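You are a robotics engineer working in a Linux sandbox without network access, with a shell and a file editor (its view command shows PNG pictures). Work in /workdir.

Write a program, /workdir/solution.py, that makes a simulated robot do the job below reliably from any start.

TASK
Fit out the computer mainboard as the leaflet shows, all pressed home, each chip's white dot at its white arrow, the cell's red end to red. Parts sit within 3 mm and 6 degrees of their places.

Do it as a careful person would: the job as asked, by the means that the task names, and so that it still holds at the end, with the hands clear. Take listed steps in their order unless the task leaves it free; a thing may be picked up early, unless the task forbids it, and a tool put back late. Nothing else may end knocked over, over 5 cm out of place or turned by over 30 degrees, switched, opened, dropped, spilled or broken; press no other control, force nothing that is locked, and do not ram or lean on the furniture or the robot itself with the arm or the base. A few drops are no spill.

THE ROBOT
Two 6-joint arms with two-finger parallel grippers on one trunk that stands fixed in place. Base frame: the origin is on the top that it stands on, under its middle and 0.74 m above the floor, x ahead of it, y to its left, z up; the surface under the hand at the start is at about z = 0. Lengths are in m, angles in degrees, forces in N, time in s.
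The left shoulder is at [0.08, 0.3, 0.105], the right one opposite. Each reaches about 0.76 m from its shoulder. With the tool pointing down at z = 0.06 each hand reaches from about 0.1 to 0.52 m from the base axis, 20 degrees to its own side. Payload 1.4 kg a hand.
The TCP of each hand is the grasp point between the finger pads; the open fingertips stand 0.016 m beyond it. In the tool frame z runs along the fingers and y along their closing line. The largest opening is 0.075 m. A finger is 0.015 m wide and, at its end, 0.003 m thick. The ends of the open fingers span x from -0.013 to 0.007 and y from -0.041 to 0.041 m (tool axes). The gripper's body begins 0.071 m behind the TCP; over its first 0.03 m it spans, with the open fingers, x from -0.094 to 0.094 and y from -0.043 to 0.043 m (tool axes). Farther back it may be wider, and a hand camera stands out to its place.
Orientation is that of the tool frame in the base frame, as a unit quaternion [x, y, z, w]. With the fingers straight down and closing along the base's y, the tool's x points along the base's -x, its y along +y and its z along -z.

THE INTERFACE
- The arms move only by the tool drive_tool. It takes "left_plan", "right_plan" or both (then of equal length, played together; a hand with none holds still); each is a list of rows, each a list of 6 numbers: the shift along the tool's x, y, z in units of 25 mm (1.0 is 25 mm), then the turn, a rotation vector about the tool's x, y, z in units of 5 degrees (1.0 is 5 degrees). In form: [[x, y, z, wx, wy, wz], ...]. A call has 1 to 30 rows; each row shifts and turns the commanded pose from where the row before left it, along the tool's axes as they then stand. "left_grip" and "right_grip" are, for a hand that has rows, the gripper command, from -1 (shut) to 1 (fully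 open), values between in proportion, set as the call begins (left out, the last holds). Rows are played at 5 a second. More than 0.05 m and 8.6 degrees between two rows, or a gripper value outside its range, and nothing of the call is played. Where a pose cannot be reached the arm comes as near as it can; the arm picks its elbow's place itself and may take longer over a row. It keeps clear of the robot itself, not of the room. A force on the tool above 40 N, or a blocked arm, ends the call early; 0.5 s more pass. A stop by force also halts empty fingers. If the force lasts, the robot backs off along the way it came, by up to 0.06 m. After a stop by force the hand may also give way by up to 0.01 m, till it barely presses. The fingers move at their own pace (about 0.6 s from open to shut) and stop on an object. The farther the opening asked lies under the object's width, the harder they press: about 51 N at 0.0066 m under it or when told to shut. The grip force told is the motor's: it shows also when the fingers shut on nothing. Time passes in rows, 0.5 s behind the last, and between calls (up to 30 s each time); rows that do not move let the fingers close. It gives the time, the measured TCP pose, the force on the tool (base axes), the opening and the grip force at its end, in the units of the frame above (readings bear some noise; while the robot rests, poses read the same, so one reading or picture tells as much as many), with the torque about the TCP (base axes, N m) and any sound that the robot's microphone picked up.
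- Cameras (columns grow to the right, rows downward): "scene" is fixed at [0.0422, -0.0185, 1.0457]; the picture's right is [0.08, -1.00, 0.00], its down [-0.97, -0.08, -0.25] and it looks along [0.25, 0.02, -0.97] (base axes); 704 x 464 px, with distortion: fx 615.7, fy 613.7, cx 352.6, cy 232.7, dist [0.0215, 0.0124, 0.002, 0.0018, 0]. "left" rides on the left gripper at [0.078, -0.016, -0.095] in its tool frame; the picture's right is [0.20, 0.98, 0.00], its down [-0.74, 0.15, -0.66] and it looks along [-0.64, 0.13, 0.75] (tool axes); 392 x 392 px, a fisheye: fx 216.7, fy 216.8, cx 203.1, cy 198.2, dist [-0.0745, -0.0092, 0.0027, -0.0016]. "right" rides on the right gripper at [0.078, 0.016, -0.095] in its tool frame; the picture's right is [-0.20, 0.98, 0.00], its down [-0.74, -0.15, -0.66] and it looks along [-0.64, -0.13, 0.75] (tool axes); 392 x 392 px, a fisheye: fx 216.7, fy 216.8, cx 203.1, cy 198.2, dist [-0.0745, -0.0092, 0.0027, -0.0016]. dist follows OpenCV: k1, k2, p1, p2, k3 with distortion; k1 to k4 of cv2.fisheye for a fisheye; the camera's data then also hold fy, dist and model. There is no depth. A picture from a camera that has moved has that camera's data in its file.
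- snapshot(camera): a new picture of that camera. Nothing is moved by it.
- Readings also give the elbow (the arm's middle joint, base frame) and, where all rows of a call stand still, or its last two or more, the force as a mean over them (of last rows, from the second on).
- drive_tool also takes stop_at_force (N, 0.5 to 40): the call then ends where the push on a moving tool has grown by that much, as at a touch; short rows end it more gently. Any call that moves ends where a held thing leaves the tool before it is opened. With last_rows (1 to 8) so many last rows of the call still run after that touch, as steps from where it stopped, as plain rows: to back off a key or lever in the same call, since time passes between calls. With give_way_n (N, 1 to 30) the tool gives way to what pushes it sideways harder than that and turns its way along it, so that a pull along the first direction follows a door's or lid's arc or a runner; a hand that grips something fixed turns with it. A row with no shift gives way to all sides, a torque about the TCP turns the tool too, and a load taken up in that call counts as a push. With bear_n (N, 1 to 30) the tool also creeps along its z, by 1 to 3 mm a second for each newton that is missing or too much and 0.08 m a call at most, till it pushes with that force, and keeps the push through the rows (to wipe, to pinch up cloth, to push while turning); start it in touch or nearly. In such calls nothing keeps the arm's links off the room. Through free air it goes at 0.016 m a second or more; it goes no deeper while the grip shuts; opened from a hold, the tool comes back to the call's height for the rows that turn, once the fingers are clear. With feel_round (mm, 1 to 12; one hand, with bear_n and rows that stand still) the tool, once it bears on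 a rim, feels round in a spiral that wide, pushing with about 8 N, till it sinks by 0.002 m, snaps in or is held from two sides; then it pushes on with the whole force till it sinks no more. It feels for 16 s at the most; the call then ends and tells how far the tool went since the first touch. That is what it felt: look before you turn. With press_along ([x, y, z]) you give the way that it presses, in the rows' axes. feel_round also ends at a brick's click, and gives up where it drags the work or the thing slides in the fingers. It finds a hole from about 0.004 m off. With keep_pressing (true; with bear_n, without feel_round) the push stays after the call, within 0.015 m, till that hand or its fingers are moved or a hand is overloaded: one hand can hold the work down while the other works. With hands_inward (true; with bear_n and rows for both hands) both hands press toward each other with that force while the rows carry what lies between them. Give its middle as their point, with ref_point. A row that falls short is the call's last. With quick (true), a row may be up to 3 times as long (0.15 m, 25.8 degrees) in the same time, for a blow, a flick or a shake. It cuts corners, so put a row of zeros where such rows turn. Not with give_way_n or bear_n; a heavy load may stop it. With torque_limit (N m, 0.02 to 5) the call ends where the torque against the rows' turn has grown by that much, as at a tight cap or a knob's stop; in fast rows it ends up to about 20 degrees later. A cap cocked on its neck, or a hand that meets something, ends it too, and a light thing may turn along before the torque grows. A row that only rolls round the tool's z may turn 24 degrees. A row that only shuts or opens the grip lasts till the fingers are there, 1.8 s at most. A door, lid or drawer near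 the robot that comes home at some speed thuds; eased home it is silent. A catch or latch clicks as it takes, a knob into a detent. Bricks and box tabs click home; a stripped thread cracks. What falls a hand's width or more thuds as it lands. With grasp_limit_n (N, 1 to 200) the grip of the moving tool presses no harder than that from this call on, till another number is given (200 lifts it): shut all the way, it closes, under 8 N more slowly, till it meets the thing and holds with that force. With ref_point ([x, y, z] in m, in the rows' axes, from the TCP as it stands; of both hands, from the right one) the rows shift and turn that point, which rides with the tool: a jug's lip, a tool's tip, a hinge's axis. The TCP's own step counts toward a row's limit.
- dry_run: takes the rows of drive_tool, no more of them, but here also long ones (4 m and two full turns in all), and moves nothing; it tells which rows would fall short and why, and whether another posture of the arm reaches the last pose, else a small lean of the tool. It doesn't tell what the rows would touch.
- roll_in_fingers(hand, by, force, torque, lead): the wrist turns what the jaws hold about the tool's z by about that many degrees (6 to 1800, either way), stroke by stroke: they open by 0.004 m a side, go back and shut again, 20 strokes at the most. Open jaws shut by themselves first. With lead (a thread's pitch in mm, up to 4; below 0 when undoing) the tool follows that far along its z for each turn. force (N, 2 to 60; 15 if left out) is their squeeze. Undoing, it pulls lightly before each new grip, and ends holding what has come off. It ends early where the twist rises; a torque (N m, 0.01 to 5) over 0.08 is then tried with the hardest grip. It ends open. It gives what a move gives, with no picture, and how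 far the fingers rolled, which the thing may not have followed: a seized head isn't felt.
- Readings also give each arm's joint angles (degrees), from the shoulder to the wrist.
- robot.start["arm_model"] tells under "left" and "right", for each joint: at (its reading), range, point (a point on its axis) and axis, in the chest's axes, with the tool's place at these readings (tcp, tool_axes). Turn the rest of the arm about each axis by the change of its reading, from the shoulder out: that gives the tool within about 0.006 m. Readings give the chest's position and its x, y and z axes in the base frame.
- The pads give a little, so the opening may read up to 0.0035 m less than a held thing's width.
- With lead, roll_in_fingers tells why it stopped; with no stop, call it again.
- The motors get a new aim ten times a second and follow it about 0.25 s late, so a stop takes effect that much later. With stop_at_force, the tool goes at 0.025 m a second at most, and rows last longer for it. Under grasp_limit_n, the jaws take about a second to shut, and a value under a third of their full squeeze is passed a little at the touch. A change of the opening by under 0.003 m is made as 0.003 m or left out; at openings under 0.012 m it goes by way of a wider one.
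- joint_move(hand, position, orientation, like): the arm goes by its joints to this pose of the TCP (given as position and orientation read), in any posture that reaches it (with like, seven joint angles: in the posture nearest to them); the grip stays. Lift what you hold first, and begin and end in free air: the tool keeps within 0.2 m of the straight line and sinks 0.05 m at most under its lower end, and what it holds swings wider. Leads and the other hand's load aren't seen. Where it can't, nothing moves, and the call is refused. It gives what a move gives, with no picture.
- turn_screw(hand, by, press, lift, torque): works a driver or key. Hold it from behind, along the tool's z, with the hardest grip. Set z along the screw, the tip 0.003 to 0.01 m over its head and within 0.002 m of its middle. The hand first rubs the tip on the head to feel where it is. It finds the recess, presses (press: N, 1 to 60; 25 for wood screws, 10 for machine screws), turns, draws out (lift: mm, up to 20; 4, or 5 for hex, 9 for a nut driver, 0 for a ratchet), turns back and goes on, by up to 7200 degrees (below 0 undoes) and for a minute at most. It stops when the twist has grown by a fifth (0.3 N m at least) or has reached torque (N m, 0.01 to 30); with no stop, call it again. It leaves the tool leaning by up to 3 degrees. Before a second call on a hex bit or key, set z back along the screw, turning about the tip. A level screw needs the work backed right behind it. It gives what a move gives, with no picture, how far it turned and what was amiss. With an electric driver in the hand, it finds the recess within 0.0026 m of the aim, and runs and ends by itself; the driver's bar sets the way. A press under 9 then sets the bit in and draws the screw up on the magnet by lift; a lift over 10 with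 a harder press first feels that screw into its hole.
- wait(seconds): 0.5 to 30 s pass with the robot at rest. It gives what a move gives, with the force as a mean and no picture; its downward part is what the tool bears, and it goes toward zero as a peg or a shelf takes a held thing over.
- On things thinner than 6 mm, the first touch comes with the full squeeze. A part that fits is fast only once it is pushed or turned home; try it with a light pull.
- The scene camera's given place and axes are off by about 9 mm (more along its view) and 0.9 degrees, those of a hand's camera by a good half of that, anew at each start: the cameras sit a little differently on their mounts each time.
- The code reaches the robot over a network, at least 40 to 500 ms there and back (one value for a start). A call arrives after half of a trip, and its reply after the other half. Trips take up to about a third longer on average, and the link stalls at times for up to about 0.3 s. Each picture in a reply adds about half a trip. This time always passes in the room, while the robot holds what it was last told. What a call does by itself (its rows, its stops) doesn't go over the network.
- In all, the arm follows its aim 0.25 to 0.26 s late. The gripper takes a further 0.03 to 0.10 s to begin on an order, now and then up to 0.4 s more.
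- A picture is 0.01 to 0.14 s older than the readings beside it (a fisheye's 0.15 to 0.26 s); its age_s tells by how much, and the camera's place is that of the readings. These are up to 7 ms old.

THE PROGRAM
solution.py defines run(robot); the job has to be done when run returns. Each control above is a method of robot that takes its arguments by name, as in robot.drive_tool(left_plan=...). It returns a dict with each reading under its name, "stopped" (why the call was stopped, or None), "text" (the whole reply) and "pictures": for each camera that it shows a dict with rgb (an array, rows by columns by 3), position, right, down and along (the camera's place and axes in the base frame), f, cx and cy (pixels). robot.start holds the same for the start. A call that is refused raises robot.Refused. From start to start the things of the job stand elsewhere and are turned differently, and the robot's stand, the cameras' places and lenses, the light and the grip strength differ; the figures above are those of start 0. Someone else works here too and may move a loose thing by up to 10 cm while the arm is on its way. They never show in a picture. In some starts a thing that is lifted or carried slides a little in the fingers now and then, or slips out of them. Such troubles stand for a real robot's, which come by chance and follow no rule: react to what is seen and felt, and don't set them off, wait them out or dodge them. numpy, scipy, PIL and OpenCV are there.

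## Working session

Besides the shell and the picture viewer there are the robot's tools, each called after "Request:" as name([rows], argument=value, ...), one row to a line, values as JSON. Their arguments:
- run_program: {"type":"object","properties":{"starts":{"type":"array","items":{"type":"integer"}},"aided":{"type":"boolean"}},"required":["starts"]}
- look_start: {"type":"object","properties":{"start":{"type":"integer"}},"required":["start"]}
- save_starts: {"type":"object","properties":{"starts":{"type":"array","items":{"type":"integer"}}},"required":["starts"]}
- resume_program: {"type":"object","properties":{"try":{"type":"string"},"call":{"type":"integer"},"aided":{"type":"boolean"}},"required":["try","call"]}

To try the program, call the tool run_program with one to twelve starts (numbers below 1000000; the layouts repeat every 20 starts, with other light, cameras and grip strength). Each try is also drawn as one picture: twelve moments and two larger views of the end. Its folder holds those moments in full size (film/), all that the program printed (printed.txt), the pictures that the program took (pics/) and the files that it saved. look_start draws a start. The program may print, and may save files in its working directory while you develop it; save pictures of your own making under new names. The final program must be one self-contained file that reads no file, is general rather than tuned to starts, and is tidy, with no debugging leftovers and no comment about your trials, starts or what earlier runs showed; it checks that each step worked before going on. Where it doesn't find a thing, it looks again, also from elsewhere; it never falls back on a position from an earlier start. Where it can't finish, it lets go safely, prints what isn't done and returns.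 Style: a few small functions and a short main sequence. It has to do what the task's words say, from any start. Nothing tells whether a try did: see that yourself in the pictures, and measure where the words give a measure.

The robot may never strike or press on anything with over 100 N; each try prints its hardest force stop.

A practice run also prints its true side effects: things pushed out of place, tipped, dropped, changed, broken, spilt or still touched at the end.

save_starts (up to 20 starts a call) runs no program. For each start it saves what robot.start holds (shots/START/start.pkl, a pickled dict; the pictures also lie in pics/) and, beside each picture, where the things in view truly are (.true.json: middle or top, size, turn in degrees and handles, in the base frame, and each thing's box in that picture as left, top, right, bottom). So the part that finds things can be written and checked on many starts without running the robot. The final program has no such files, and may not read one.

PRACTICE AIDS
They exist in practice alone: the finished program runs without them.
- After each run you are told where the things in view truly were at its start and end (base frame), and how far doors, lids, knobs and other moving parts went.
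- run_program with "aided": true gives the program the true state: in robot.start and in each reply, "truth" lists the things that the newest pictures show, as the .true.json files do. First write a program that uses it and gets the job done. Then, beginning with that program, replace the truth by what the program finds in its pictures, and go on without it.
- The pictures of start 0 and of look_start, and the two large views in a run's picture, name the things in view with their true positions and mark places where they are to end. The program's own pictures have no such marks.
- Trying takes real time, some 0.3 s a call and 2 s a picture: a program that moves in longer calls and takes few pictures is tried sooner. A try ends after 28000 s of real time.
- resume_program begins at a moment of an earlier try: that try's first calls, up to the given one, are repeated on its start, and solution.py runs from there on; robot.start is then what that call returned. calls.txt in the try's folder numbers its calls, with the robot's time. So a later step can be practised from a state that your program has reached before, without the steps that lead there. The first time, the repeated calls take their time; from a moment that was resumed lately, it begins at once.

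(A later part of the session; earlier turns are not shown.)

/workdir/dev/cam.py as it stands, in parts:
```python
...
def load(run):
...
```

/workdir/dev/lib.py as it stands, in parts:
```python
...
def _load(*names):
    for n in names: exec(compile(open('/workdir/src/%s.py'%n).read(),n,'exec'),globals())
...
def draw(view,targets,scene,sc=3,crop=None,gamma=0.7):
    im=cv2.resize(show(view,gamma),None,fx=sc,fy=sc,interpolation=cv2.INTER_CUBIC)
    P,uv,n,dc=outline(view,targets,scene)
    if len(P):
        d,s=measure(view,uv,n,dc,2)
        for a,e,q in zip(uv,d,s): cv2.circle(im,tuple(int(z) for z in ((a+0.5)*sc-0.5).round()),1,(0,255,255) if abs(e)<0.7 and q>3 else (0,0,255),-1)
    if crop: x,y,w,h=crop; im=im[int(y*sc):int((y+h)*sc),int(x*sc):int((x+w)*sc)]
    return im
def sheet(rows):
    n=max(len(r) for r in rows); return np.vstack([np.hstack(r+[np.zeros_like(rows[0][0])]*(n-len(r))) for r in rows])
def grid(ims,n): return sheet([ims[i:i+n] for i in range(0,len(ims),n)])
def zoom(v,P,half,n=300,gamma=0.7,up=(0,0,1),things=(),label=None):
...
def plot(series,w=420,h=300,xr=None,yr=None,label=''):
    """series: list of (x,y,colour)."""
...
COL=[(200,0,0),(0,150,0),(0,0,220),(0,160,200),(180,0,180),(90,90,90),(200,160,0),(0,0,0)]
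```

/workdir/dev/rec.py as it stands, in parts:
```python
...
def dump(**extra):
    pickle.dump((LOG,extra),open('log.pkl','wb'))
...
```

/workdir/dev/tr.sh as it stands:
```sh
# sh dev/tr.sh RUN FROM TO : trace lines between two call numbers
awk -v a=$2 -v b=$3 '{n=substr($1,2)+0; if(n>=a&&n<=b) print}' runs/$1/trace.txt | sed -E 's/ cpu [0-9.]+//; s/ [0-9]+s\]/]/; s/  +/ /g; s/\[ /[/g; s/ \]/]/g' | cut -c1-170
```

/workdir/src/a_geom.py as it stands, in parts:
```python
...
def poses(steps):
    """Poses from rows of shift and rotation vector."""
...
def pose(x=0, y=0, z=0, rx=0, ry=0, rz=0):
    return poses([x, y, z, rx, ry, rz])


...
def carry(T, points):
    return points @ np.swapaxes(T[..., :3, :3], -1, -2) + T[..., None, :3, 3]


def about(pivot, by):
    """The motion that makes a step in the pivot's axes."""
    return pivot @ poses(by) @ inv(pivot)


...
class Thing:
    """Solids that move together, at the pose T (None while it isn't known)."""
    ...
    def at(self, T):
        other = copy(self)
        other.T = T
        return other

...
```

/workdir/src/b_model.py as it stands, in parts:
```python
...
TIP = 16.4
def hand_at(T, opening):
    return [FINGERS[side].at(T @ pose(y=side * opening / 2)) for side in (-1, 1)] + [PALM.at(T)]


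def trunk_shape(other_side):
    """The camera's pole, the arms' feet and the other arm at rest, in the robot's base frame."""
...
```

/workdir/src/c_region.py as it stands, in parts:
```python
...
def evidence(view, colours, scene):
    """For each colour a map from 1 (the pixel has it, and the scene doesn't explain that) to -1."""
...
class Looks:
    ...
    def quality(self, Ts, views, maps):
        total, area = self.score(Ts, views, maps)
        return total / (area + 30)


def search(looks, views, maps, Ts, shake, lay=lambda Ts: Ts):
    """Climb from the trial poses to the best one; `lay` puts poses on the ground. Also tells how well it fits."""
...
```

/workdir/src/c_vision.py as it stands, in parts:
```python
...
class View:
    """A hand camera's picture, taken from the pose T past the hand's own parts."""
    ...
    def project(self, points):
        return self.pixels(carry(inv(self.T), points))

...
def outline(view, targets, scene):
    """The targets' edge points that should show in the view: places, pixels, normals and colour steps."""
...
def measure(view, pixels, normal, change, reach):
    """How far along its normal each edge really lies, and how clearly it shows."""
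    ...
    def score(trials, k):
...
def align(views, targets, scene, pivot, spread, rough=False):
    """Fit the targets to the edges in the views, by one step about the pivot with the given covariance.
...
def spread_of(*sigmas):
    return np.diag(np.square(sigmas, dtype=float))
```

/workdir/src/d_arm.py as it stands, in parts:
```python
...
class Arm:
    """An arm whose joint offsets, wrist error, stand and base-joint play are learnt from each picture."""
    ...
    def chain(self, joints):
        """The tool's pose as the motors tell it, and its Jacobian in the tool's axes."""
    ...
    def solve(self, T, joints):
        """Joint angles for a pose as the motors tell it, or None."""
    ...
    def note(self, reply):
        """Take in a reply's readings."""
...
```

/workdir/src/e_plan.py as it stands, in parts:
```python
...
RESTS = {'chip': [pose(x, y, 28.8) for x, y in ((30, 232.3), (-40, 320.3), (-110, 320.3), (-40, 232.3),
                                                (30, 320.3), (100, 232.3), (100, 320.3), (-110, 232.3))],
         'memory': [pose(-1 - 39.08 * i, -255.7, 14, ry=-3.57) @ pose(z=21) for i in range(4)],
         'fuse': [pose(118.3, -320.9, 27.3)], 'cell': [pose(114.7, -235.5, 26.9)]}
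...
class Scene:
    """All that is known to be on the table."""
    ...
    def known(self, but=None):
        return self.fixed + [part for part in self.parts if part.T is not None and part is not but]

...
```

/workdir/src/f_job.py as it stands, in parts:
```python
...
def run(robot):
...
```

```bash
cd /workdir && sed -n 80,200p dev/lib.py | cut -c1-220; free -m | head -2; ls runs/008_start0/pics | head -5; ls runs/008_start0/pics | wc -l; ls -la runs/008*/log.pkl
```

```text
            H+=Jp.T@(Jp*w[:,None])-Cc.T@A@Cc; b+=Jp.T@(w*d)-Cc.T@A@bc; keep.append((g,A,Cc,bc))
        x=np.linalg.solve(H,b)
        for k,dx in zip(free,x): p[k]+=dx
        for g,A,Cc,bc in keep: g['x']=g['x']+A@(bc-Cc@x)
    res=np.concatenate(res); sd=np.sqrt(np.diag(inv(H)))*0.5
    print('median %.3f n %d'%(np.median(res),len(res))); print(', '.join('%s=%.2f%s'%(k,p[k],'(%.1f)'%e if e>0.15 else '') for k,e in zip(free,sd)))
def edge_weights(so):
    if not hasattr(so,'_W'):
        W=np.zeros((len(so.samples),len(so.corners)))
        for r,s in zip(W,so.samples):
            rel=so.corners-s[:3]; t=rel@s[3:]; on=np.flatnonzero(norm(rel-t[:,None]*s[3:],axis=1)<1e-4)
            i,j=on[t[on].argmin()],on[t[on].argmax()]; r[i]=t[j]/(t[j]-t[i]); r[j]=1-r[i]
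        so._W=W
    return so._W
_load('b_model','c_region','d_arm')
OFF={1:(-50,50),2:(0,-100),5:(0,-100),10:(0,50),12:(0,50),13:(-50,-100),17:(-50,0)}
def kit_of(st): return np.array([363.,26,0])+np.r_[OFF.get(st%20,(0,0)),0]
def unpack(d):
    v=View.__new__(View); v.rgb=d['rgb'].astype(np.float32); v.T=d['T']; v.focal,v.centre,v.bend=d['f'],d['c'],d['bend']; v.hand=hand_at(d['tool'],d['open']); v.open=d['open']; v.tint=np.zeros(3); v.tool=d['tool']; v.tag
def load_views(run):
    LOG,ex=pickle.load(open('/workdir/runs/%s/log.pkl'%run,'rb'))
    return {k:[unpack(d) for d in ex[k]] for k in ('left','right')}
def all_views():
    out=[]
    for run in ('003_start0','004_start14','004_start18','005_start14'):
        for side,ds in pickle.load(open('/workdir/tmp/%s.pkl'%run,'rb')).items():
            last=[]
            for d in ds:
                v=unpack(d); v.run=run; v.side=side; v.start=int(run.split('start')[1]); v.dull=1 if (v.start,side) in ((0,'left'),(14,'right'),(18,'right'),(18,'left')) else 1.2
                if any(abs(step(v.T,T)).max()<7 for T in last): continue
                last.append(v.T); out.append(v)
    return out
def truth(start):
    T=json.load(open('/workdir/shots/%d/pics/000_scene.true.json'%start))['things']
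    for c in ('left','right'): T+=json.load(open('/workdir/shots/%d/pics/000_%s.true.json'%(start,c)))['things']
    return T
def plot(series,w=420,h=300,xr=None,yr=None,label=''):
    """series: list of (x,y,colour)."""
    im=np.full((h,w,3),255,np.uint8); X=np.concatenate([s[0] for s in series]); Y=np.concatenate([s[1] for s in series])
    xr=xr or (X.min(),X.max()); yr=yr or (Y.min(),Y.max())
    fx=lambda x:int(30+(x-xr[0])/(xr[1]-xr[0])*(w-40)); fy=lambda y:int(h-20-(y-yr[0])/(yr[1]-yr[0])*(h-35))
    for r,f,hor in ((xr,fx,0),(yr,fy,1)):
        st=10**np.floor(np.log10((r[1]-r[0])/3)); st*= 5 if (r[1]-r[0])/st>20 else 2 if (r[1]-r[0])/st>9 else 1
        for t in np.arange(np.ceil(r[0]/st),r[1]/st+1e-9)*st:
            c=(120,120,120) if abs(t)<1e-9 else (225,225,225)
            if hor: cv2.line(im,(30,f(t)),(w,f(t)),c); cv2.putText(im,'%g'%round(t,4),(0,f(t)+4),0,.35,(0,0,0))
            else: cv2.line(im,(f(t),0),(f(t),h-20),c); cv2.putText(im,'%g'%round(t,4),(f(t)-8,h-6),0,.35,(0,0,0))
    for x,y,c in series:
        for a,b in zip(x,y):
            if xr[0]<=a<=xr[1] and yr[0]<=b<=yr[1]: cv2.circle(im,(fx(a),fy(b)),2,c,-1)
    cv2.putText(im,label,(35,12),0,.45,(0,0,200)); return im
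COL=[(200,0,0),(0,150,0),(0,0,220),(0,160,200),(180,0,180),(90,90,90),(200,160,0),(0,0,0)]
               total        used        free      shared  buff/cache   available
Mem:            3984         357        3594          13         262        3626
000_left.json
000_left.png
000_right.json
000_right.png
000_scene.json
2550
-rw-r--r-- 1 agent agent 419270418 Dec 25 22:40 runs/008_start0/log.pkl
-rw-r--r-- 1 agent agent 631448816 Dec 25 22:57 runs/008_start2/log.pkl
-rw-r--r-- 1 agent agent 565769748 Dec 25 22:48 runs/008_start4/log.pkl
-rw-r--r-- 1 agent agent 599620019 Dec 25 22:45 runs/008_start9/log.pkl
```

```bash
cd /workdir && ls runs/008_start2/pics | sed -n 5,22p | tr '\n' ' '; python - <<'E'
import pickle,cv2,numpy as np,glob,os
for s in (2,4,9):
    d='runs/008_start%d'%s
    LOG,V=pickle.load(open(d+'/log.pkl','rb'))
    if s==2:
        print([(v['call'],v['side']) for v in V[:6]])
        fs=sorted(glob.glob(d+'/pics/*.png'))[:30]
        for v in V[:4]:
            for f in fs:
                im=cv2.imread(f)
                if im.shape==v['rgb'].shape and abs(im[...,::-1].astype(int)-v['rgb']).max()==0: print(v['call'],f)
    for v in V: del v['rgb']
    pickle.dump((LOG,V),open(d+'/slim.pkl','wb'))
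E
```

```text
000_scene.json 000_scene.png 003_left.json 003_left.png 004_right.json 004_right.png 007_left.json 007_left.png 009_left.json 009_left.png 012_left.json 012_left.png 016_right.json 016_right.png 018_right.json 018_right.png 021_right.json 021_right.png [(8, 'left'), (10, 'left'), (15, 'right'), (17, 'right'), (19, 'right'), (21, 'right')]
8 runs/008_start2/pics/009_left.png
10 runs/008_start2/pics/012_left.png
15 runs/008_start2/pics/018_right.png
17 runs/008_start2/pics/021_right.png
```

```bash
cd /workdir && rm runs/008_start*/log.pkl && for s in 2 4 9; do mv runs/008_start$s/slim.pkl runs/008_start$s/log.pkl; done
cat > dev/run.py <<'E'
exec(open('/workdir/dev/lib.py').read())
_load('e_plan','f_job')
class Run:
    def __init__(s,name):
        s.d=glob.glob('/workdir/runs/'+name)[0]; s.LOG,s.V=pickle.load(open(s.d+'/log.pkl','rb'))
        s.files=sorted([f for f in glob.glob(s.d+'/pics/*.png') if not f.split('/')[-1].startswith('000_')],key=lambda f:int(f.split('/')[-1].split('_')[0]))
        s.nsnap=np.cumsum([l[0]=='snapshot' for l in s.LOG]); s.scene=SCENE; s.P={p.name:p for p in SCENE.parts}
    def view(s,i):
        d=s.V[i]; v=View.__new__(View); v.rgb=cv2.imread(s.files[s.nsnap[d['call']-1]-1])[...,::-1].astype(np.float32)
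        v.T,v.focal,v.centre,v.bend,v.tint,v.fit,v.d=d['T'],d['f'],d['c'],d['bend'],d['tint'],d['fit'],d
        v.hand=hand_at(d['tool'],d['open'])+[Thing(trunk_shape(-1 if d['side']=='left' else 1),d['stand'])]
        if d['load']: v.hand.append(s.P[d['load'][0]].at(d['tool']@d['load'][1]))
        return v
    def set(s,i):
        for n,T in s.V[i]['parts'].items(): s.P[n].T=T; s.P[n].last=T
    def between(s,a,b): return [i for i,d in enumerate(s.V) if a<=d['call']<=b]
SCENE=Scene()
E
cat > /tmp/a.py <<'E'
exec(open('/workdir/dev/run.py').read())
r=Run('008_start2'); r.set(13); rows=[]
M=[r.P['memory module %d'%(i+1)] for i in range(4)]
for m,T in zip(M,RESTS['memory']): m.T=T
ims=[];ev=[]
for i in (4,5,6,7,8,9):
    v=r.view(i); m=M[2 if i<7 else 1]
    P=carry(m.T,m.middle[None])[0]
    ims.append(zoom(v,P,55,400,things=[m]))
    maps=evidence(v,m.looks.colours,r.scene.known(m)); print(m.looks.colours,m.looks.quality(np.array([m.T]),[v],[maps]),m.looks.score(np.array([m.T]),[v],[maps]))
    pts=carry(m.T,m.looks.points); nrm=m.looks.normals@m.T[:3,:3].T; vis=(nrm*(v.T[:3,3]-pts)).sum(1)>0
    uv=v.project(pts).clip(0,391).astype(int)
    for k,c in enumerate(m.looks.colours):
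        s=vis&(m.looks.paint==k); print('   ',c,np.median(v.rgb[uv[s,1],uv[s,0]],0),np.nanmean(maps[k][uv[s,1],uv[s,0]]))
cv2.imwrite('/workdir/tmp/a.png',grid(ims,3))
E
python /tmp/a.py 2>&1 | tail -20
```

```text
/tmp/a.py:14: RuntimeWarning: Mean of empty slice
  s=vis&(m.looks.paint==k); print('   ',c,np.median(v.rgb[uv[s,1],uv[s,0]],0),np.nanmean(maps[k][uv[s,1],uv[s,0]]))
[(42, 44, 48), (42, 96, 63)] [-0.1] (array([-46.58]), array([458.29]))
    (42, 44, 48) [14. 18. 14.] -0.13355597213767173
    (42, 96, 63) [20.5 29.  20. ] -0.178221973730975
[(42, 44, 48), (42, 96, 63)] [-0.04] (array([-19.03]), array([493.32]))
    (42, 44, 48) [23. 25. 21.] 0.07293459459843998
    (42, 96, 63) [30.  44.5 34. ] -0.2007712157048409
[(42, 44, 48), (42, 96, 63)] [-0.09] (array([-30.58]), array([315.57]))
    (42, 44, 48) [67. 74. 68.] -0.400545328571149
    (42, 96, 63) [48.  56.5 54. ] -0.5198029660464186
[(42, 44, 48), (42, 96, 63)] [-0.18] (array([-37.9]), array([177.67]))
    (42, 44, 48) [58.  65.5 63. ] -0.5060898393577483
    (42, 96, 63) [60.  89.5 74. ] -0.12501064629631903
[(42, 44, 48), (42, 96, 63)] [-0.42] (array([-114.82]), array([240.43]))
    (42, 44, 48) [ 88.5 106.   98. ] -0.8055108383987954
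    (42, 96, 63) [40. 51. 42.] -0.2598442142163799
[(42, 44, 48), (42, 96, 63)] [0.] (array([0.]), array([0.]))
    (42, 44, 48) [ 88.  103.5 113. ] nan
    (42, 96, 63) [ 93. 110. 119.] nan
```

View /workdir/tmp/a.png

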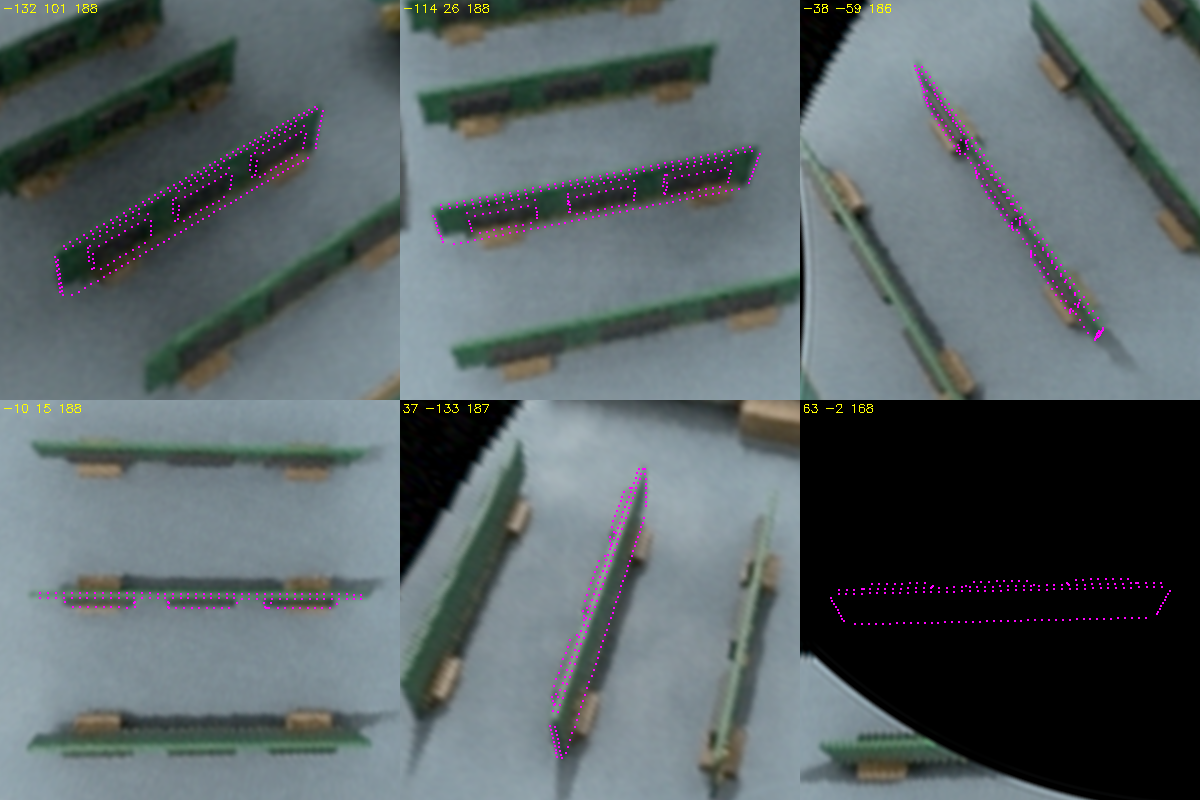

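```bash
cd /workdir && sh dev/tr.sh 008_start2 1661 1700 | head -30; cat > /tmp/a.py <<'E'
exec(open('/workdir/dev/run.py').read())
r=Run('008_start2'); ims=[]
idx=r.between(1662,1700); print(idx)
for i in idx[:6]:
    v=r.view(i); r.set(i); f=r.P['fuse']
    th=v.hand[-1] if v.d['load'] else f
    P=carry(th.T,f.middle[None])[0]
    ims.append(zoom(v,P-[0,0,4],28,400,things=[th]+v.hand[:2]+r.scene.fixed[:2]))
cv2.imwrite('/workdir/tmp/a.png',grid(ims,3))
E
python /tmp/a.py 2>&1 | tail -20
```

```text
[1661] look 659 l [89. 374. 119.] corr [-0.2 -0.1 -0.3 0.1 0. -0.1] fit 0.75 
[1661] lying memory module 4 (-5.0 273.0 25.1 yaw -161 tilt 2) q 0.00
[1661] TROUBLE it is nowhere to be seen
[1661] ===== fuse
[1661] PLAN fuse right from (118.3 -320.9 27.3 yaw -0 tilt 0) to (-50.0 -23.0 35.0 yaw -0 tilt 0) w 5 slant 0/0 yaw 90 tip -3.0
[1664] kit (-3.5 -1.7 -0.0 yaw 0 tilt 0) 0.47
[1664] look 660 r [117. -318. 77.] corr [-0.3 0.9 0. 0.2 0. -0.3] fit 0.48 
[1664] recheck [0.2 0. -0. 0. -0. -0.25] 0.86/55 q [0.41]
[1666] kit (-3.3 0.3 0.0 yaw 0 tilt 0) 0.46
[1666] look 661 r [118. -320. 56.] corr [0.1 -0.6 -0. -0.1 -0. 0.1] fit 0.37 
[1666] recheck [0.09 -0.01 0. 0. -0. 0.03] 0.70/42 q [0.19]
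[1667] settle n=1 [0.69 0.56 1.16 -0.24 -0.19 -0.17] lag [-0.47 0.18 -0.15 0.02 -0.37 -0.88]
[1668] settle n=1 [-0.76 -0.56 0.34 0.09 -0.02 0.16] lag [-0.35 0.4 -0.41 0.08 -0.28 -0.59]
[1670] picked o 5.1
[1673] look 662 r [-49. -20. 63.] corr [-0.7 -0. 0. -0.1 0.2 0.3] fit 0.79 
[1673] in hand [7.87 -0.18 1.05 0.01 -2.51 -0.04] ['0.18/6', '0.45/21'] o 5.1
[1675] settle n=2 [0.75 0.12 -0.55 0.01 -0.11 -0.07] lag [0.19 -0.65 0.47 0.16 0.23 0.18]
[1676] look 663 r [-49. -15. 57.] corr [0.7 -0.4 -0.3 0.1 -0. -0.2] fit 0.82 
[1676] in hand [0.18 -0. 0.05 0. -0.07 -0.] ['0.45/21', '0.48/21'] o 5.1
[1684] settle n=8 [-0.18 0.03 0.42 0.08 0.09 0.09] lag [-0.24 0.29 0.1 0.34 0.12 -0.46]
[1685] press [0.47 0.4 6.81 0.08 -0.07 0.06] F [0. 0.7 5.3] o 5.1
[1686] press [-0.16 1.38 5.55 0.32 0.18 0.22] F [1.3 0.9 14.2] o 5.1
[1687] press [-0.52 1.7 4.6 0.56 0.43 0.24] F [-0.8 0.2 21.9] o 5.1
[1688] press [-2.75 1.04 0.43 0.48 1.31 -0.03] F [-1.1 -1.2 28.5] o 5.1
[1689] press [-0.65 1.33 6.75 0.81 0.34 0.05] F [-1.8 -1.8 3.9] o 5.1
[1691] look 664 r [-50. -15. 62.] corr [0.1 -0.2 0.2 -0.1 0. 0.] fit 0.81 
[1691] in hand [0.19 -0.12 0.03 0.01 -0.06 -0.03] ['0.49/22', '0.46/22'] o 5.1
[1692] settle n=1 [0.58 -0.16 0.96 -0.21 0.36 -0.03] lag [0.07 -0.45 0.23 -0.17 0.45 0.12]
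[1693] look 665 r [-50. -15. 59.] corr [-0.3 0.1 0.1 0. -0. -0.] fit 0.80 
[1693] in hand [0.23 0.01 0.07 0. -0.11 0.02] ['0.56/25', '0.44/19'] o 5.1
[660, 661, 662, 663, 664, 665]
```

View /workdir/tmp/a.png

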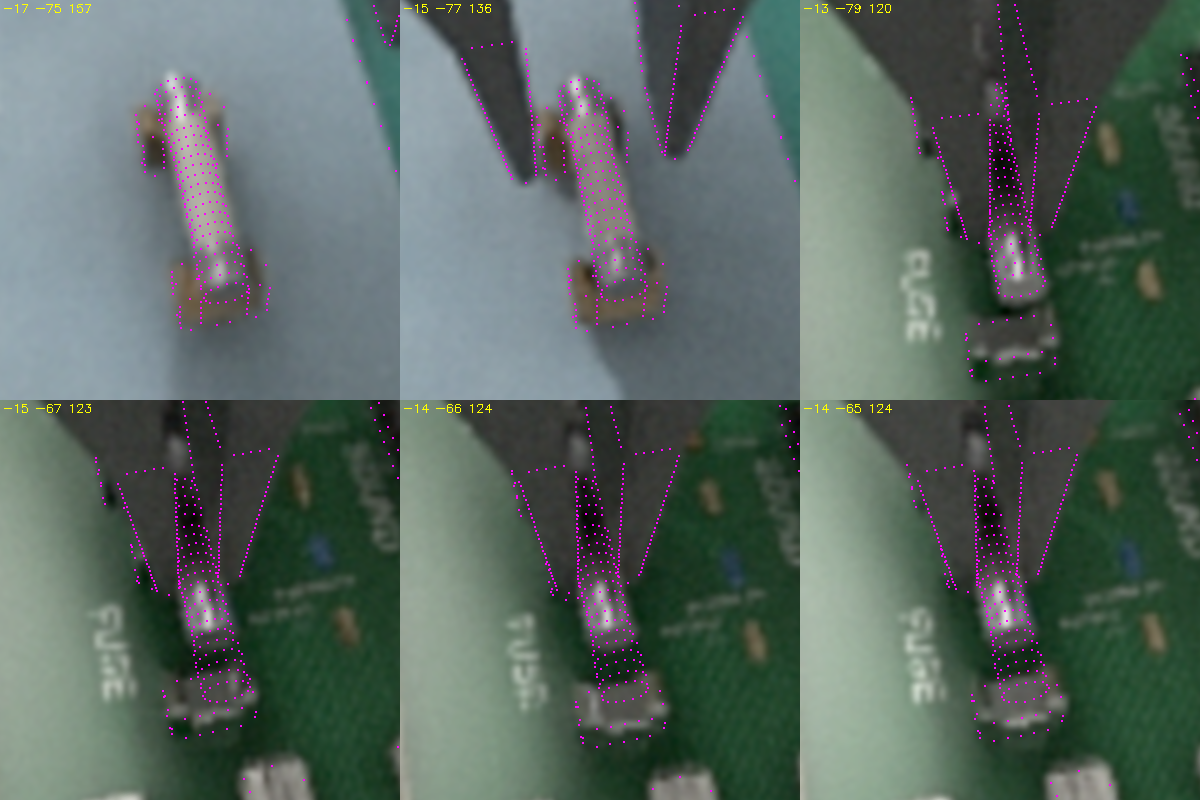

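```bash
cd /workdir && python - <<'E'
import re,glob
for d in sorted(glob.glob('runs/008*')):
    name='';first=False
    print(d)
    for l in open(d+'/trace.txt'):
        m=re.search(r'===== (.*)',l)
        if m: name=m.group(1)
        if 'picked' in l: first=True
        if 'in hand' in l:
            v=[float(a) for a in re.findall(r'-?\d+\.?\d*',l.split(']',1)[1])[:6]]
            if (first and name in('fuse','modulator','heat sink','cell')) or max(map(abs,v))>0.7: print('  ',name[:12],'F' if first else ' ',re.sub(' +',' ',l.strip())[:110])
            first=False
E
grep -h "TEXT" runs/008*/trace.txt | sed -E 's/^\[[^]]*\]//' | cut -c1-230 | sort | uniq -c | sort -rn | head
```

```text
runs/008_start0
   fuse F [1583 2682s] in hand [ 7.56 -0.32 0.58 -0. -3.33 -0.04] ['0.36/8', '0.43/18'] o 5.3
   cell F [1699 2848s] in hand [-0.26 -0.16 -0.16 0.01 -0.1 -0.02] ['0.57/25', '0.58/25'] o 23.7
   modulator F [1733 2899s] in hand [-0.46 0.11 -0.15 0.03 -0.04 0.05] ['0.54/121', '0.56/126'] o 43.0
   modulator F [1768 2944s] in hand [ 0. 0. -0. 0. 0. 0.] ['0.06/12', '0.07/14'] o 43.0
runs/008_start2
   right port c F [380 554s] in hand [-0.86 -0.05 -0.44 -0.04 -0.39 0.11] ['0.80/40', '0.80/40'] o 50.6
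   fuse F [1673 3062s] in hand [ 7.87 -0.18 1.05 0.01 -2.51 -0.04] ['0.18/6', '0.45/21'] o 5.1
   cell F [1796 3235s] in hand [-0.74 -0.11 -0.35 -0. -0.3 0. ] ['0.75/33', '0.75/33'] o 23.7
   modulator F [1834 3289s] in hand [ 0. 0. -0. 0. 0. 0.] ['0.09/20', '0.10/22'] o 43.2
   modulator F [1967 3489s] in hand [ 0. 0. -0. 0. 0. 0.] ['0.13/27', '0.15/32'] o 42.9
runs/008_start4
   processor F [52 93s] in hand [-0.88 0.06 -0.43 0.01 0.12 -0.04] ['0.85/106', '0.83/104'] o 14.8
   right port c   [347 604s] in hand [ 0.16 0.01 -0.34 0. -2.71 -0.03] ['0.83/24', '1.00/33'] o 14.8
   fuse F [1520 3049s] in hand [ 7.56 -0.14 1.46 0. -3.95 0.01] ['0.36/8', '0.42/18'] o 5.1
   cell F [1627 3233s] in hand [-0.27 0.08 -0.12 0. -0.08 -0.01] ['0.58/26', '0.62/28'] o 23.7
   cell   [1630 3236s] in hand [-0.74 -0.03 -0.44 0.02 -0.23 -0.04] ['0.78/36', '0.78/36'] o 23.7
   modulator F [1656 3289s] in hand [ 0.26 0.07 0.22 0.03 0.01 -0.02] ['0.33/68', '0.39/79'] o 42.9
   heat sink F [1694 3356s] in hand [ 0.15 -0.01 0.15 -0.01 0.08 -0. ] ['0.81/258', '0.82/261'] o 17.9
runs/008_start9
   processor F [50 81s] in hand [-1.19 -0.06 -0.54 0.01 0.08 -0.02] ['0.89/97', '0.89/99'] o 14.7
   fuse F [1569 2743s] in hand [ 6.79 -0.08 1.13 0. -3.08 -0.01] ['0.30/6', '0.47/14'] o 5.3
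   cell F [1685 2915s] in hand [-0.88 -0.02 -0.38 -0.02 -0.36 0.02] ['0.53/23', '0.50/21'] o 23.8
   modulator F [1723 2966s] in hand [-0. 0. -0. 0. 0. 0.] ['0.10/21', '0.19/38'] o 43.0
   modulator   [1740 2989s] in hand [ 2.3 0.24 1.44 0.05 14.47 0.04] ['0.08/17', '0.32/65'] o 43.0
   modulator F [1847 3142s] in hand [-0. 0. 0. 0. -0. 0.] ['0.10/22', '0.18/38'] o 43.0
   heat sink F [1883 3199s] in hand [ 0.6 0.16 -0. -0.01 0.48 0.14] ['0.88/294', '0.90/305'] o 17.8
     43     TEXT heard: snap
      5     TEXT right hand out of reach, approached as far as the arm can: row 2 (row 2: the arm would meet the robot's body; short by 0.006 m and 0.0 degrees)
      3     TEXT heard: pop
      1     TEXT right hand out of reach, approached as far as the arm can: row 3 (row 3: the arm would meet the robot's body; short by 0.004 m and 2.0 degrees)
      1     TEXT right hand out of reach, approached as far as the arm can: row 21 (row 21: the arm would meet the robot's body; short by 0.007 m and 5.0 degrees)
      1     TEXT right hand out of reach, approached as far as the arm can: row 2 (row 2: the arm would meet the robot's body; short by 0.006 m and 1.0 degrees)
      1     TEXT right hand out of reach, approached as far as the arm can: row 2 (row 2: the arm would meet the robot's body; short by 0.005 m and 1.0 degrees)
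      1     TEXT right hand out of reach, approached as far as the arm can: row 12 (row 12: the arm would meet the robot's body; short by 0.003 m and 5.0 degrees)
```

```bash
cd /workdir && sh dev/tr.sh 008_start2 1811 1836 | head -30; cat > /tmp/a.py <<'E'
exec(open('/workdir/dev/run.py').read())
ims=[]
for run,a,b in (('008_start2',1820,1838),('008_start9',1708,1727),('008_start4',1648,1660)):
    r=Run(run)
    idx=r.between(a,b); print(idx)
    for i in idx[-4:]:
        v=r.view(i); r.set(i); f=r.P['modulator']
        th=v.hand[-1] if v.d['load'] else f
        P=carry(th.T,f.middle[None])[0]
        ims.append(zoom(v,P-[0,0,4],42,330,things=[th]+v.hand[:2]))
cv2.imwrite('/workdir/tmp/a.png',grid(ims,4))
E
python /tmp/a.py 2>&1 | tail -20
```

```text
[1811] look 682 r [52. -66. 87.] corr [-0. -0.2 0.2 0.1 -0. 0.] fit 0.75 
[1811] quality cell [0.45]
[1811] ===== modulator
[1813] look 683 r [-75. -372. 92.] corr [-0.1 0.4 0.3 0.1 0. -0.2] fit 0.73 
[1815] look 684 r [-65. -367. 90.] corr [0.3 0.2 -0.1 0. -0.1 -0.1] fit 0.66 
[1817] look 685 r [-62. -355. 90.] corr [0.5 0.4 -0.1 -0.2 -0. 0.1] fit 0.68 
[1817] lying modulator (-73.4 -364.0 23.5 yaw 50 tilt 19) q 0.61
[1817] inspect True 0.55/370 (-73.3 -363.1 23.8 yaw 50 tilt 18)
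[1817] PLAN modulator right from (-72.9 -363.3 36.3 yaw 50 tilt 18) to (54.2 -119.3 51.6 yaw -0 tilt 0) w 43 slant 18/0 yaw -0 tip -12.5
[1819] look 686 r [-72. -362. 76.] corr [0.4 -0.7 0.2 0. -0. -0.1] fit 0.66 
[1819] recheck [0.36 0.38 -1.01 -1.25 0.61 0.76] 0.75/169 q [0.47]
[1821] look 687 r [-73. -359. 56.] corr [-0.2 -0.1 -0.1 0. 0.1 -0.] fit 0.63 
[1821] recheck [0.05 0.11 -0.13 -0.34 -0.53 0.14] 0.62/140 q [0.08]
[1822] settle n=1 [-0.08 0.59 0.33 -0.23 0.08 -0.16] lag [-0.52 0.22 0.01 -0.81 -0.01 -1.06]
[1829] settle n=7 [-1.39 0.36 -1.7 0.29 0.06 -0.33] lag [0.1 -0.36 -0.25 -0.1 -0.14 -0.16]
[1831] picked o 43.2
[1834] look 688 r [54. -118. 66.] corr [0. 0.2 -0.2 -0.1 0.1 0.2] fit 0.73 
[1834] in hand [0. 0. -0. 0. 0. 0.] ['0.09/20', '0.10/22'] o 43.2
[687, 688, 689]
[660, 661, 662, 663]
[643, 644, 645]
```

View /workdir/tmp/a.png

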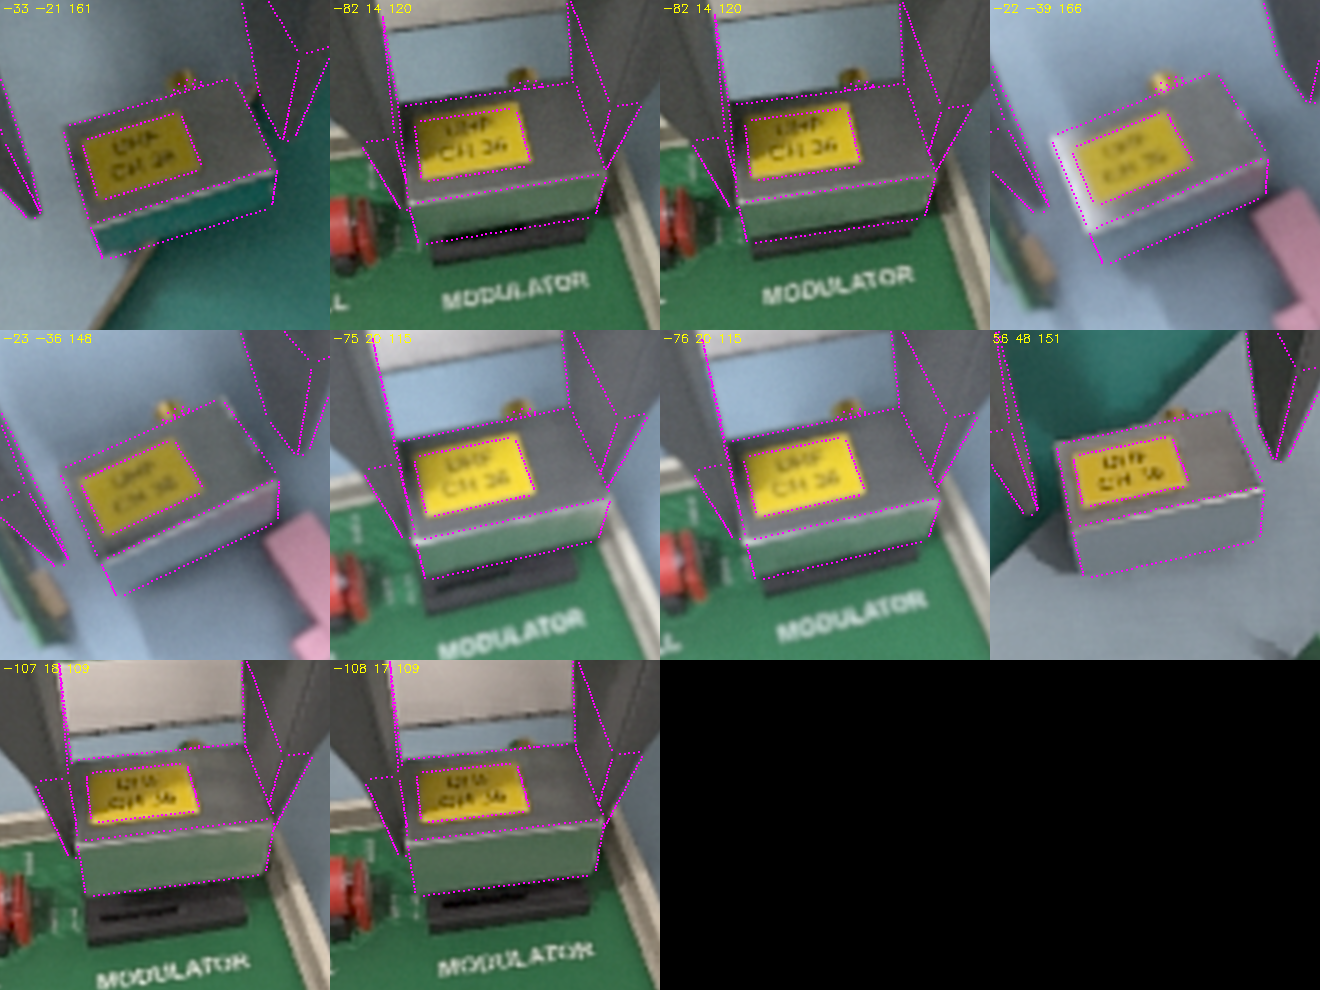

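```bash
cd /workdir && cat > /tmp/a.py <<'E'
exec(open('/workdir/dev/run.py').read())
ims=[]
for run,i in (('008_start2',688),('008_start9',662),('008_start4',644)):
    r=Run(run); v=r.view(i); r.set(i); load=v.hand.pop()
    sc=r.scene.known()+[load]; pads=v.d['tool']@pose(z=TIP-4)
    c=v.project(carry(load.T,load.middle[None]))[0]
    ims.append(draw(v,[load],sc,4,(int(c[0])-55,int(c[1])-55,110,110)))
    for spread,rough in ((spread_of(0.7, 0.4, 0.6, 0.4, 1.2, 0.5), False), (spread_of(3, 0.4, 2, 0.4, 6, 0.5), True),(spread_of(1,1,1,1,2,1),False)):
        o=align([v],[load],sc,pads,spread,rough); print(o[0],o[2:])
    load.T=about(pads,o[0])@load.T
    ims.append(draw(v,[load],sc,4,(int(c[0])-55,int(c[1])-55,110,110)))
    P,uv,n,dc=outline(v,[load],sc); d,s=measure(v,uv,n,dc,2)
    for ch in np.unique(abs(dc),axis=0):
        k=(abs(dc)==ch).all(1); print('  ',ch,k.sum(),np.median(s[k]),np.median(abs(d[k])))
cv2.imwrite('/workdir/tmp/a.png',sheet([ims[::2],ims[1::2]]))
E
python /tmp/a.py 2>&1 | tail -40
```

```text
[-0.01 -0.07 -0.02 -0.01  0.02  0.  ] (np.float64(0.0881057268722467), np.int64(20))
[-1.88 -0.08 -0.29 -0.01 -0.72 -0.02] (np.float64(0.09691629955947137), np.int64(22))
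[-0.04 -0.12 -0.04 -0.02  0.02  0.08] (np.float64(0.084070796460177), np.int64(19))
   [ 12.  24. 111.] 5 1.5839572425584836 0.5953172744115186
   [33. 11.  9.] 28 0.0 186893.14800505564
   [ 45.  13. 120.] 4 0.0 234062.44058794752
   [ 57.  24. 104.] 148 0.0 1501283.4064705546
   [ 98. 100. 104.] 41 3.5496044893023453 0.6083685075179174
[-0.16  0.15 -0.11  0.02  0.08  0.05] (np.float64(0.1), np.int64(21))
[ 4.55  0.14  0.29  0.07  6.07 -0.01] (np.float64(0.18536585365853658), np.int64(38))
[-0.11  0.31 -0.23  0.11  0.01  0.11] (np.float64(0.09047619047619047), np.int64(19))
   [ 12.  24. 111.] 6 0.0 0.8685606000104883
   [33. 11.  9.] 28 0.0 2.801140997304595
   [ 45.  13. 120.] 4 0.0 3334673.1740575074
   [ 57.  24. 104.] 148 0.0 1.5610204955919178
   [ 98. 100. 104.] 24 5.893685929790585 0.7252393471827345
[ 0.26  0.07  0.22  0.03  0.01 -0.02] (np.float64(0.3333333333333333), np.int64(68))
[-0.55  0.1   1.18  0.01 -1.98  0.02] (np.float64(0.3891625615763547), np.int64(79))
[ 0.11  0.31  0.4   0.05 -0.22 -0.01] (np.float64(0.33663366336633666), np.int64(68))
   [33. 11.  9.] 31 0.0 2.7006185314628883
   [ 57.  24. 104.] 148 3.254689645430922 1.22836673825546
   [ 98. 100. 104.] 23 5.706683273236082 0.6358062876327844
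```

View /workdir/tmp/a.png

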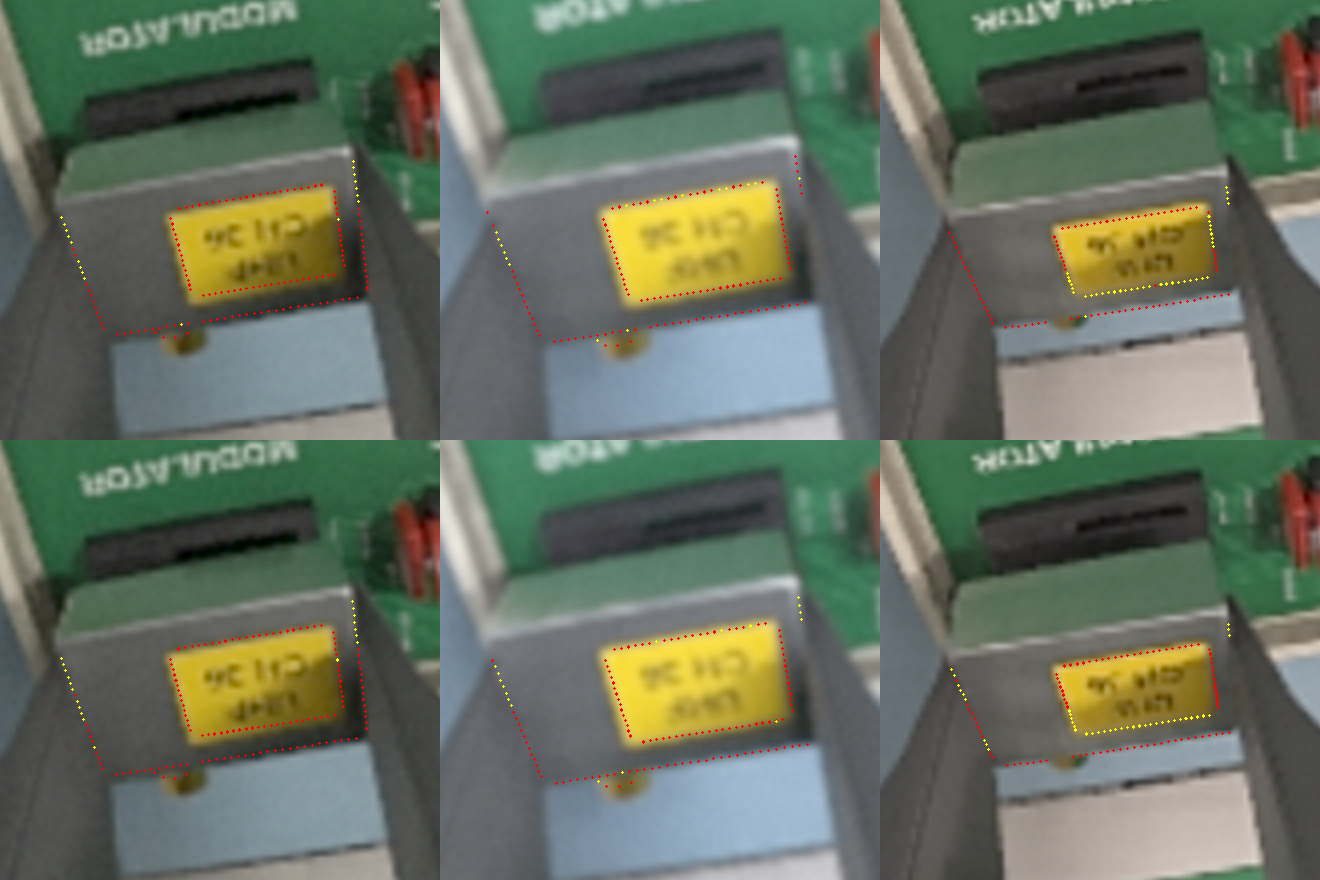

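```bash
cd /workdir && cat > dev/aims.py <<'E'
exec(open('/workdir/dev/run.py').read())
class R: pass
def aims(run,start):
    r=Run(run); robot=R(); robot.start=pickle.load(open('/workdir/shots/%d/start.pkl'%start,'rb'))
    arms={s:Arm(robot,s,SCENE) for s in ('left','right')}; out=[]
    for n,(name,kw,rep) in enumerate(r.LOG):
        if name!='drive_tool': continue
        side='left' if 'left_plan' in kw else 'right'; a=arms[side]; aim0,j0=a.aim,a.joints
        T=a.chain(a.aim)[0]
        for row in kw[side+'_plan']:
            T=T@poses(np.array(row)*[25,25,25,5,5,5]); a.aim=a.solve(T,a.aim)
        a.note(rep)
        if rep['stopped'] or 'out of reach' in rep['text']: a.aim=a.joints
        rows=kw[side+'_plan']
        out.append(dict(n=n+1,side=side,aim0=aim0,j0=j0,aim=a.aim,j=a.joints,rows=len(rows),rest=sum(not any(x) for x in rows),F=np.array(rep[side+'_ft_force']),t=rep['time'],J=a.chain(a.joints)[1],T=a.chain(a.joints)[0],grip=kw.get(side+'_grip')))
    return out
if __name__=='__main__':
    D={s:aims('008_start%d'%s,s) for s in (2,4,9)}; pickle.dump(D,open('/workdir/tmp/aims.pkl','wb'))
E
python dev/aims.py && cat > /tmp/a.py <<'E'
exec(open('/workdir/dev/lib.py').read())
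D=pickle.load(open('/workdir/tmp/aims.pkl','rb')); ims=[]
S=[[d for d in D[s] if d['rows']==2 and d['rest']==1 and abs(d['aim']-d['aim0']).max()<3 and abs(d['F']).max()<6 and d['side']==side] for s in D for side in ('left','right')]
print([len(x) for x in S])
for kind in (0,1):
  for j in range(6):
    ser=[]
    for k,ds in enumerate(S):
        want=np.array([d['aim'][j]-d['j0'][j] for d in ds]); moved=np.array([d['j'][j]-d['j0'][j] for d in ds]); da=np.array([d['aim'][j]-d['aim0'][j] for d in ds])
        ser.append((want,moved,COL[k]) if kind==0 else (da,moved,COL[k]))
    ims.append(plot(ser,430,300,(-1.2,1.2),(-1,1),('lead before','aim change')[kind]+' vs moved, joint %d'%(j+1)))
cv2.imwrite('/workdir/tmp/a.png',grid(ims,3))
E
python /tmp/a.py
```

```text
[146, 155, 114, 66, 148, 117]
```

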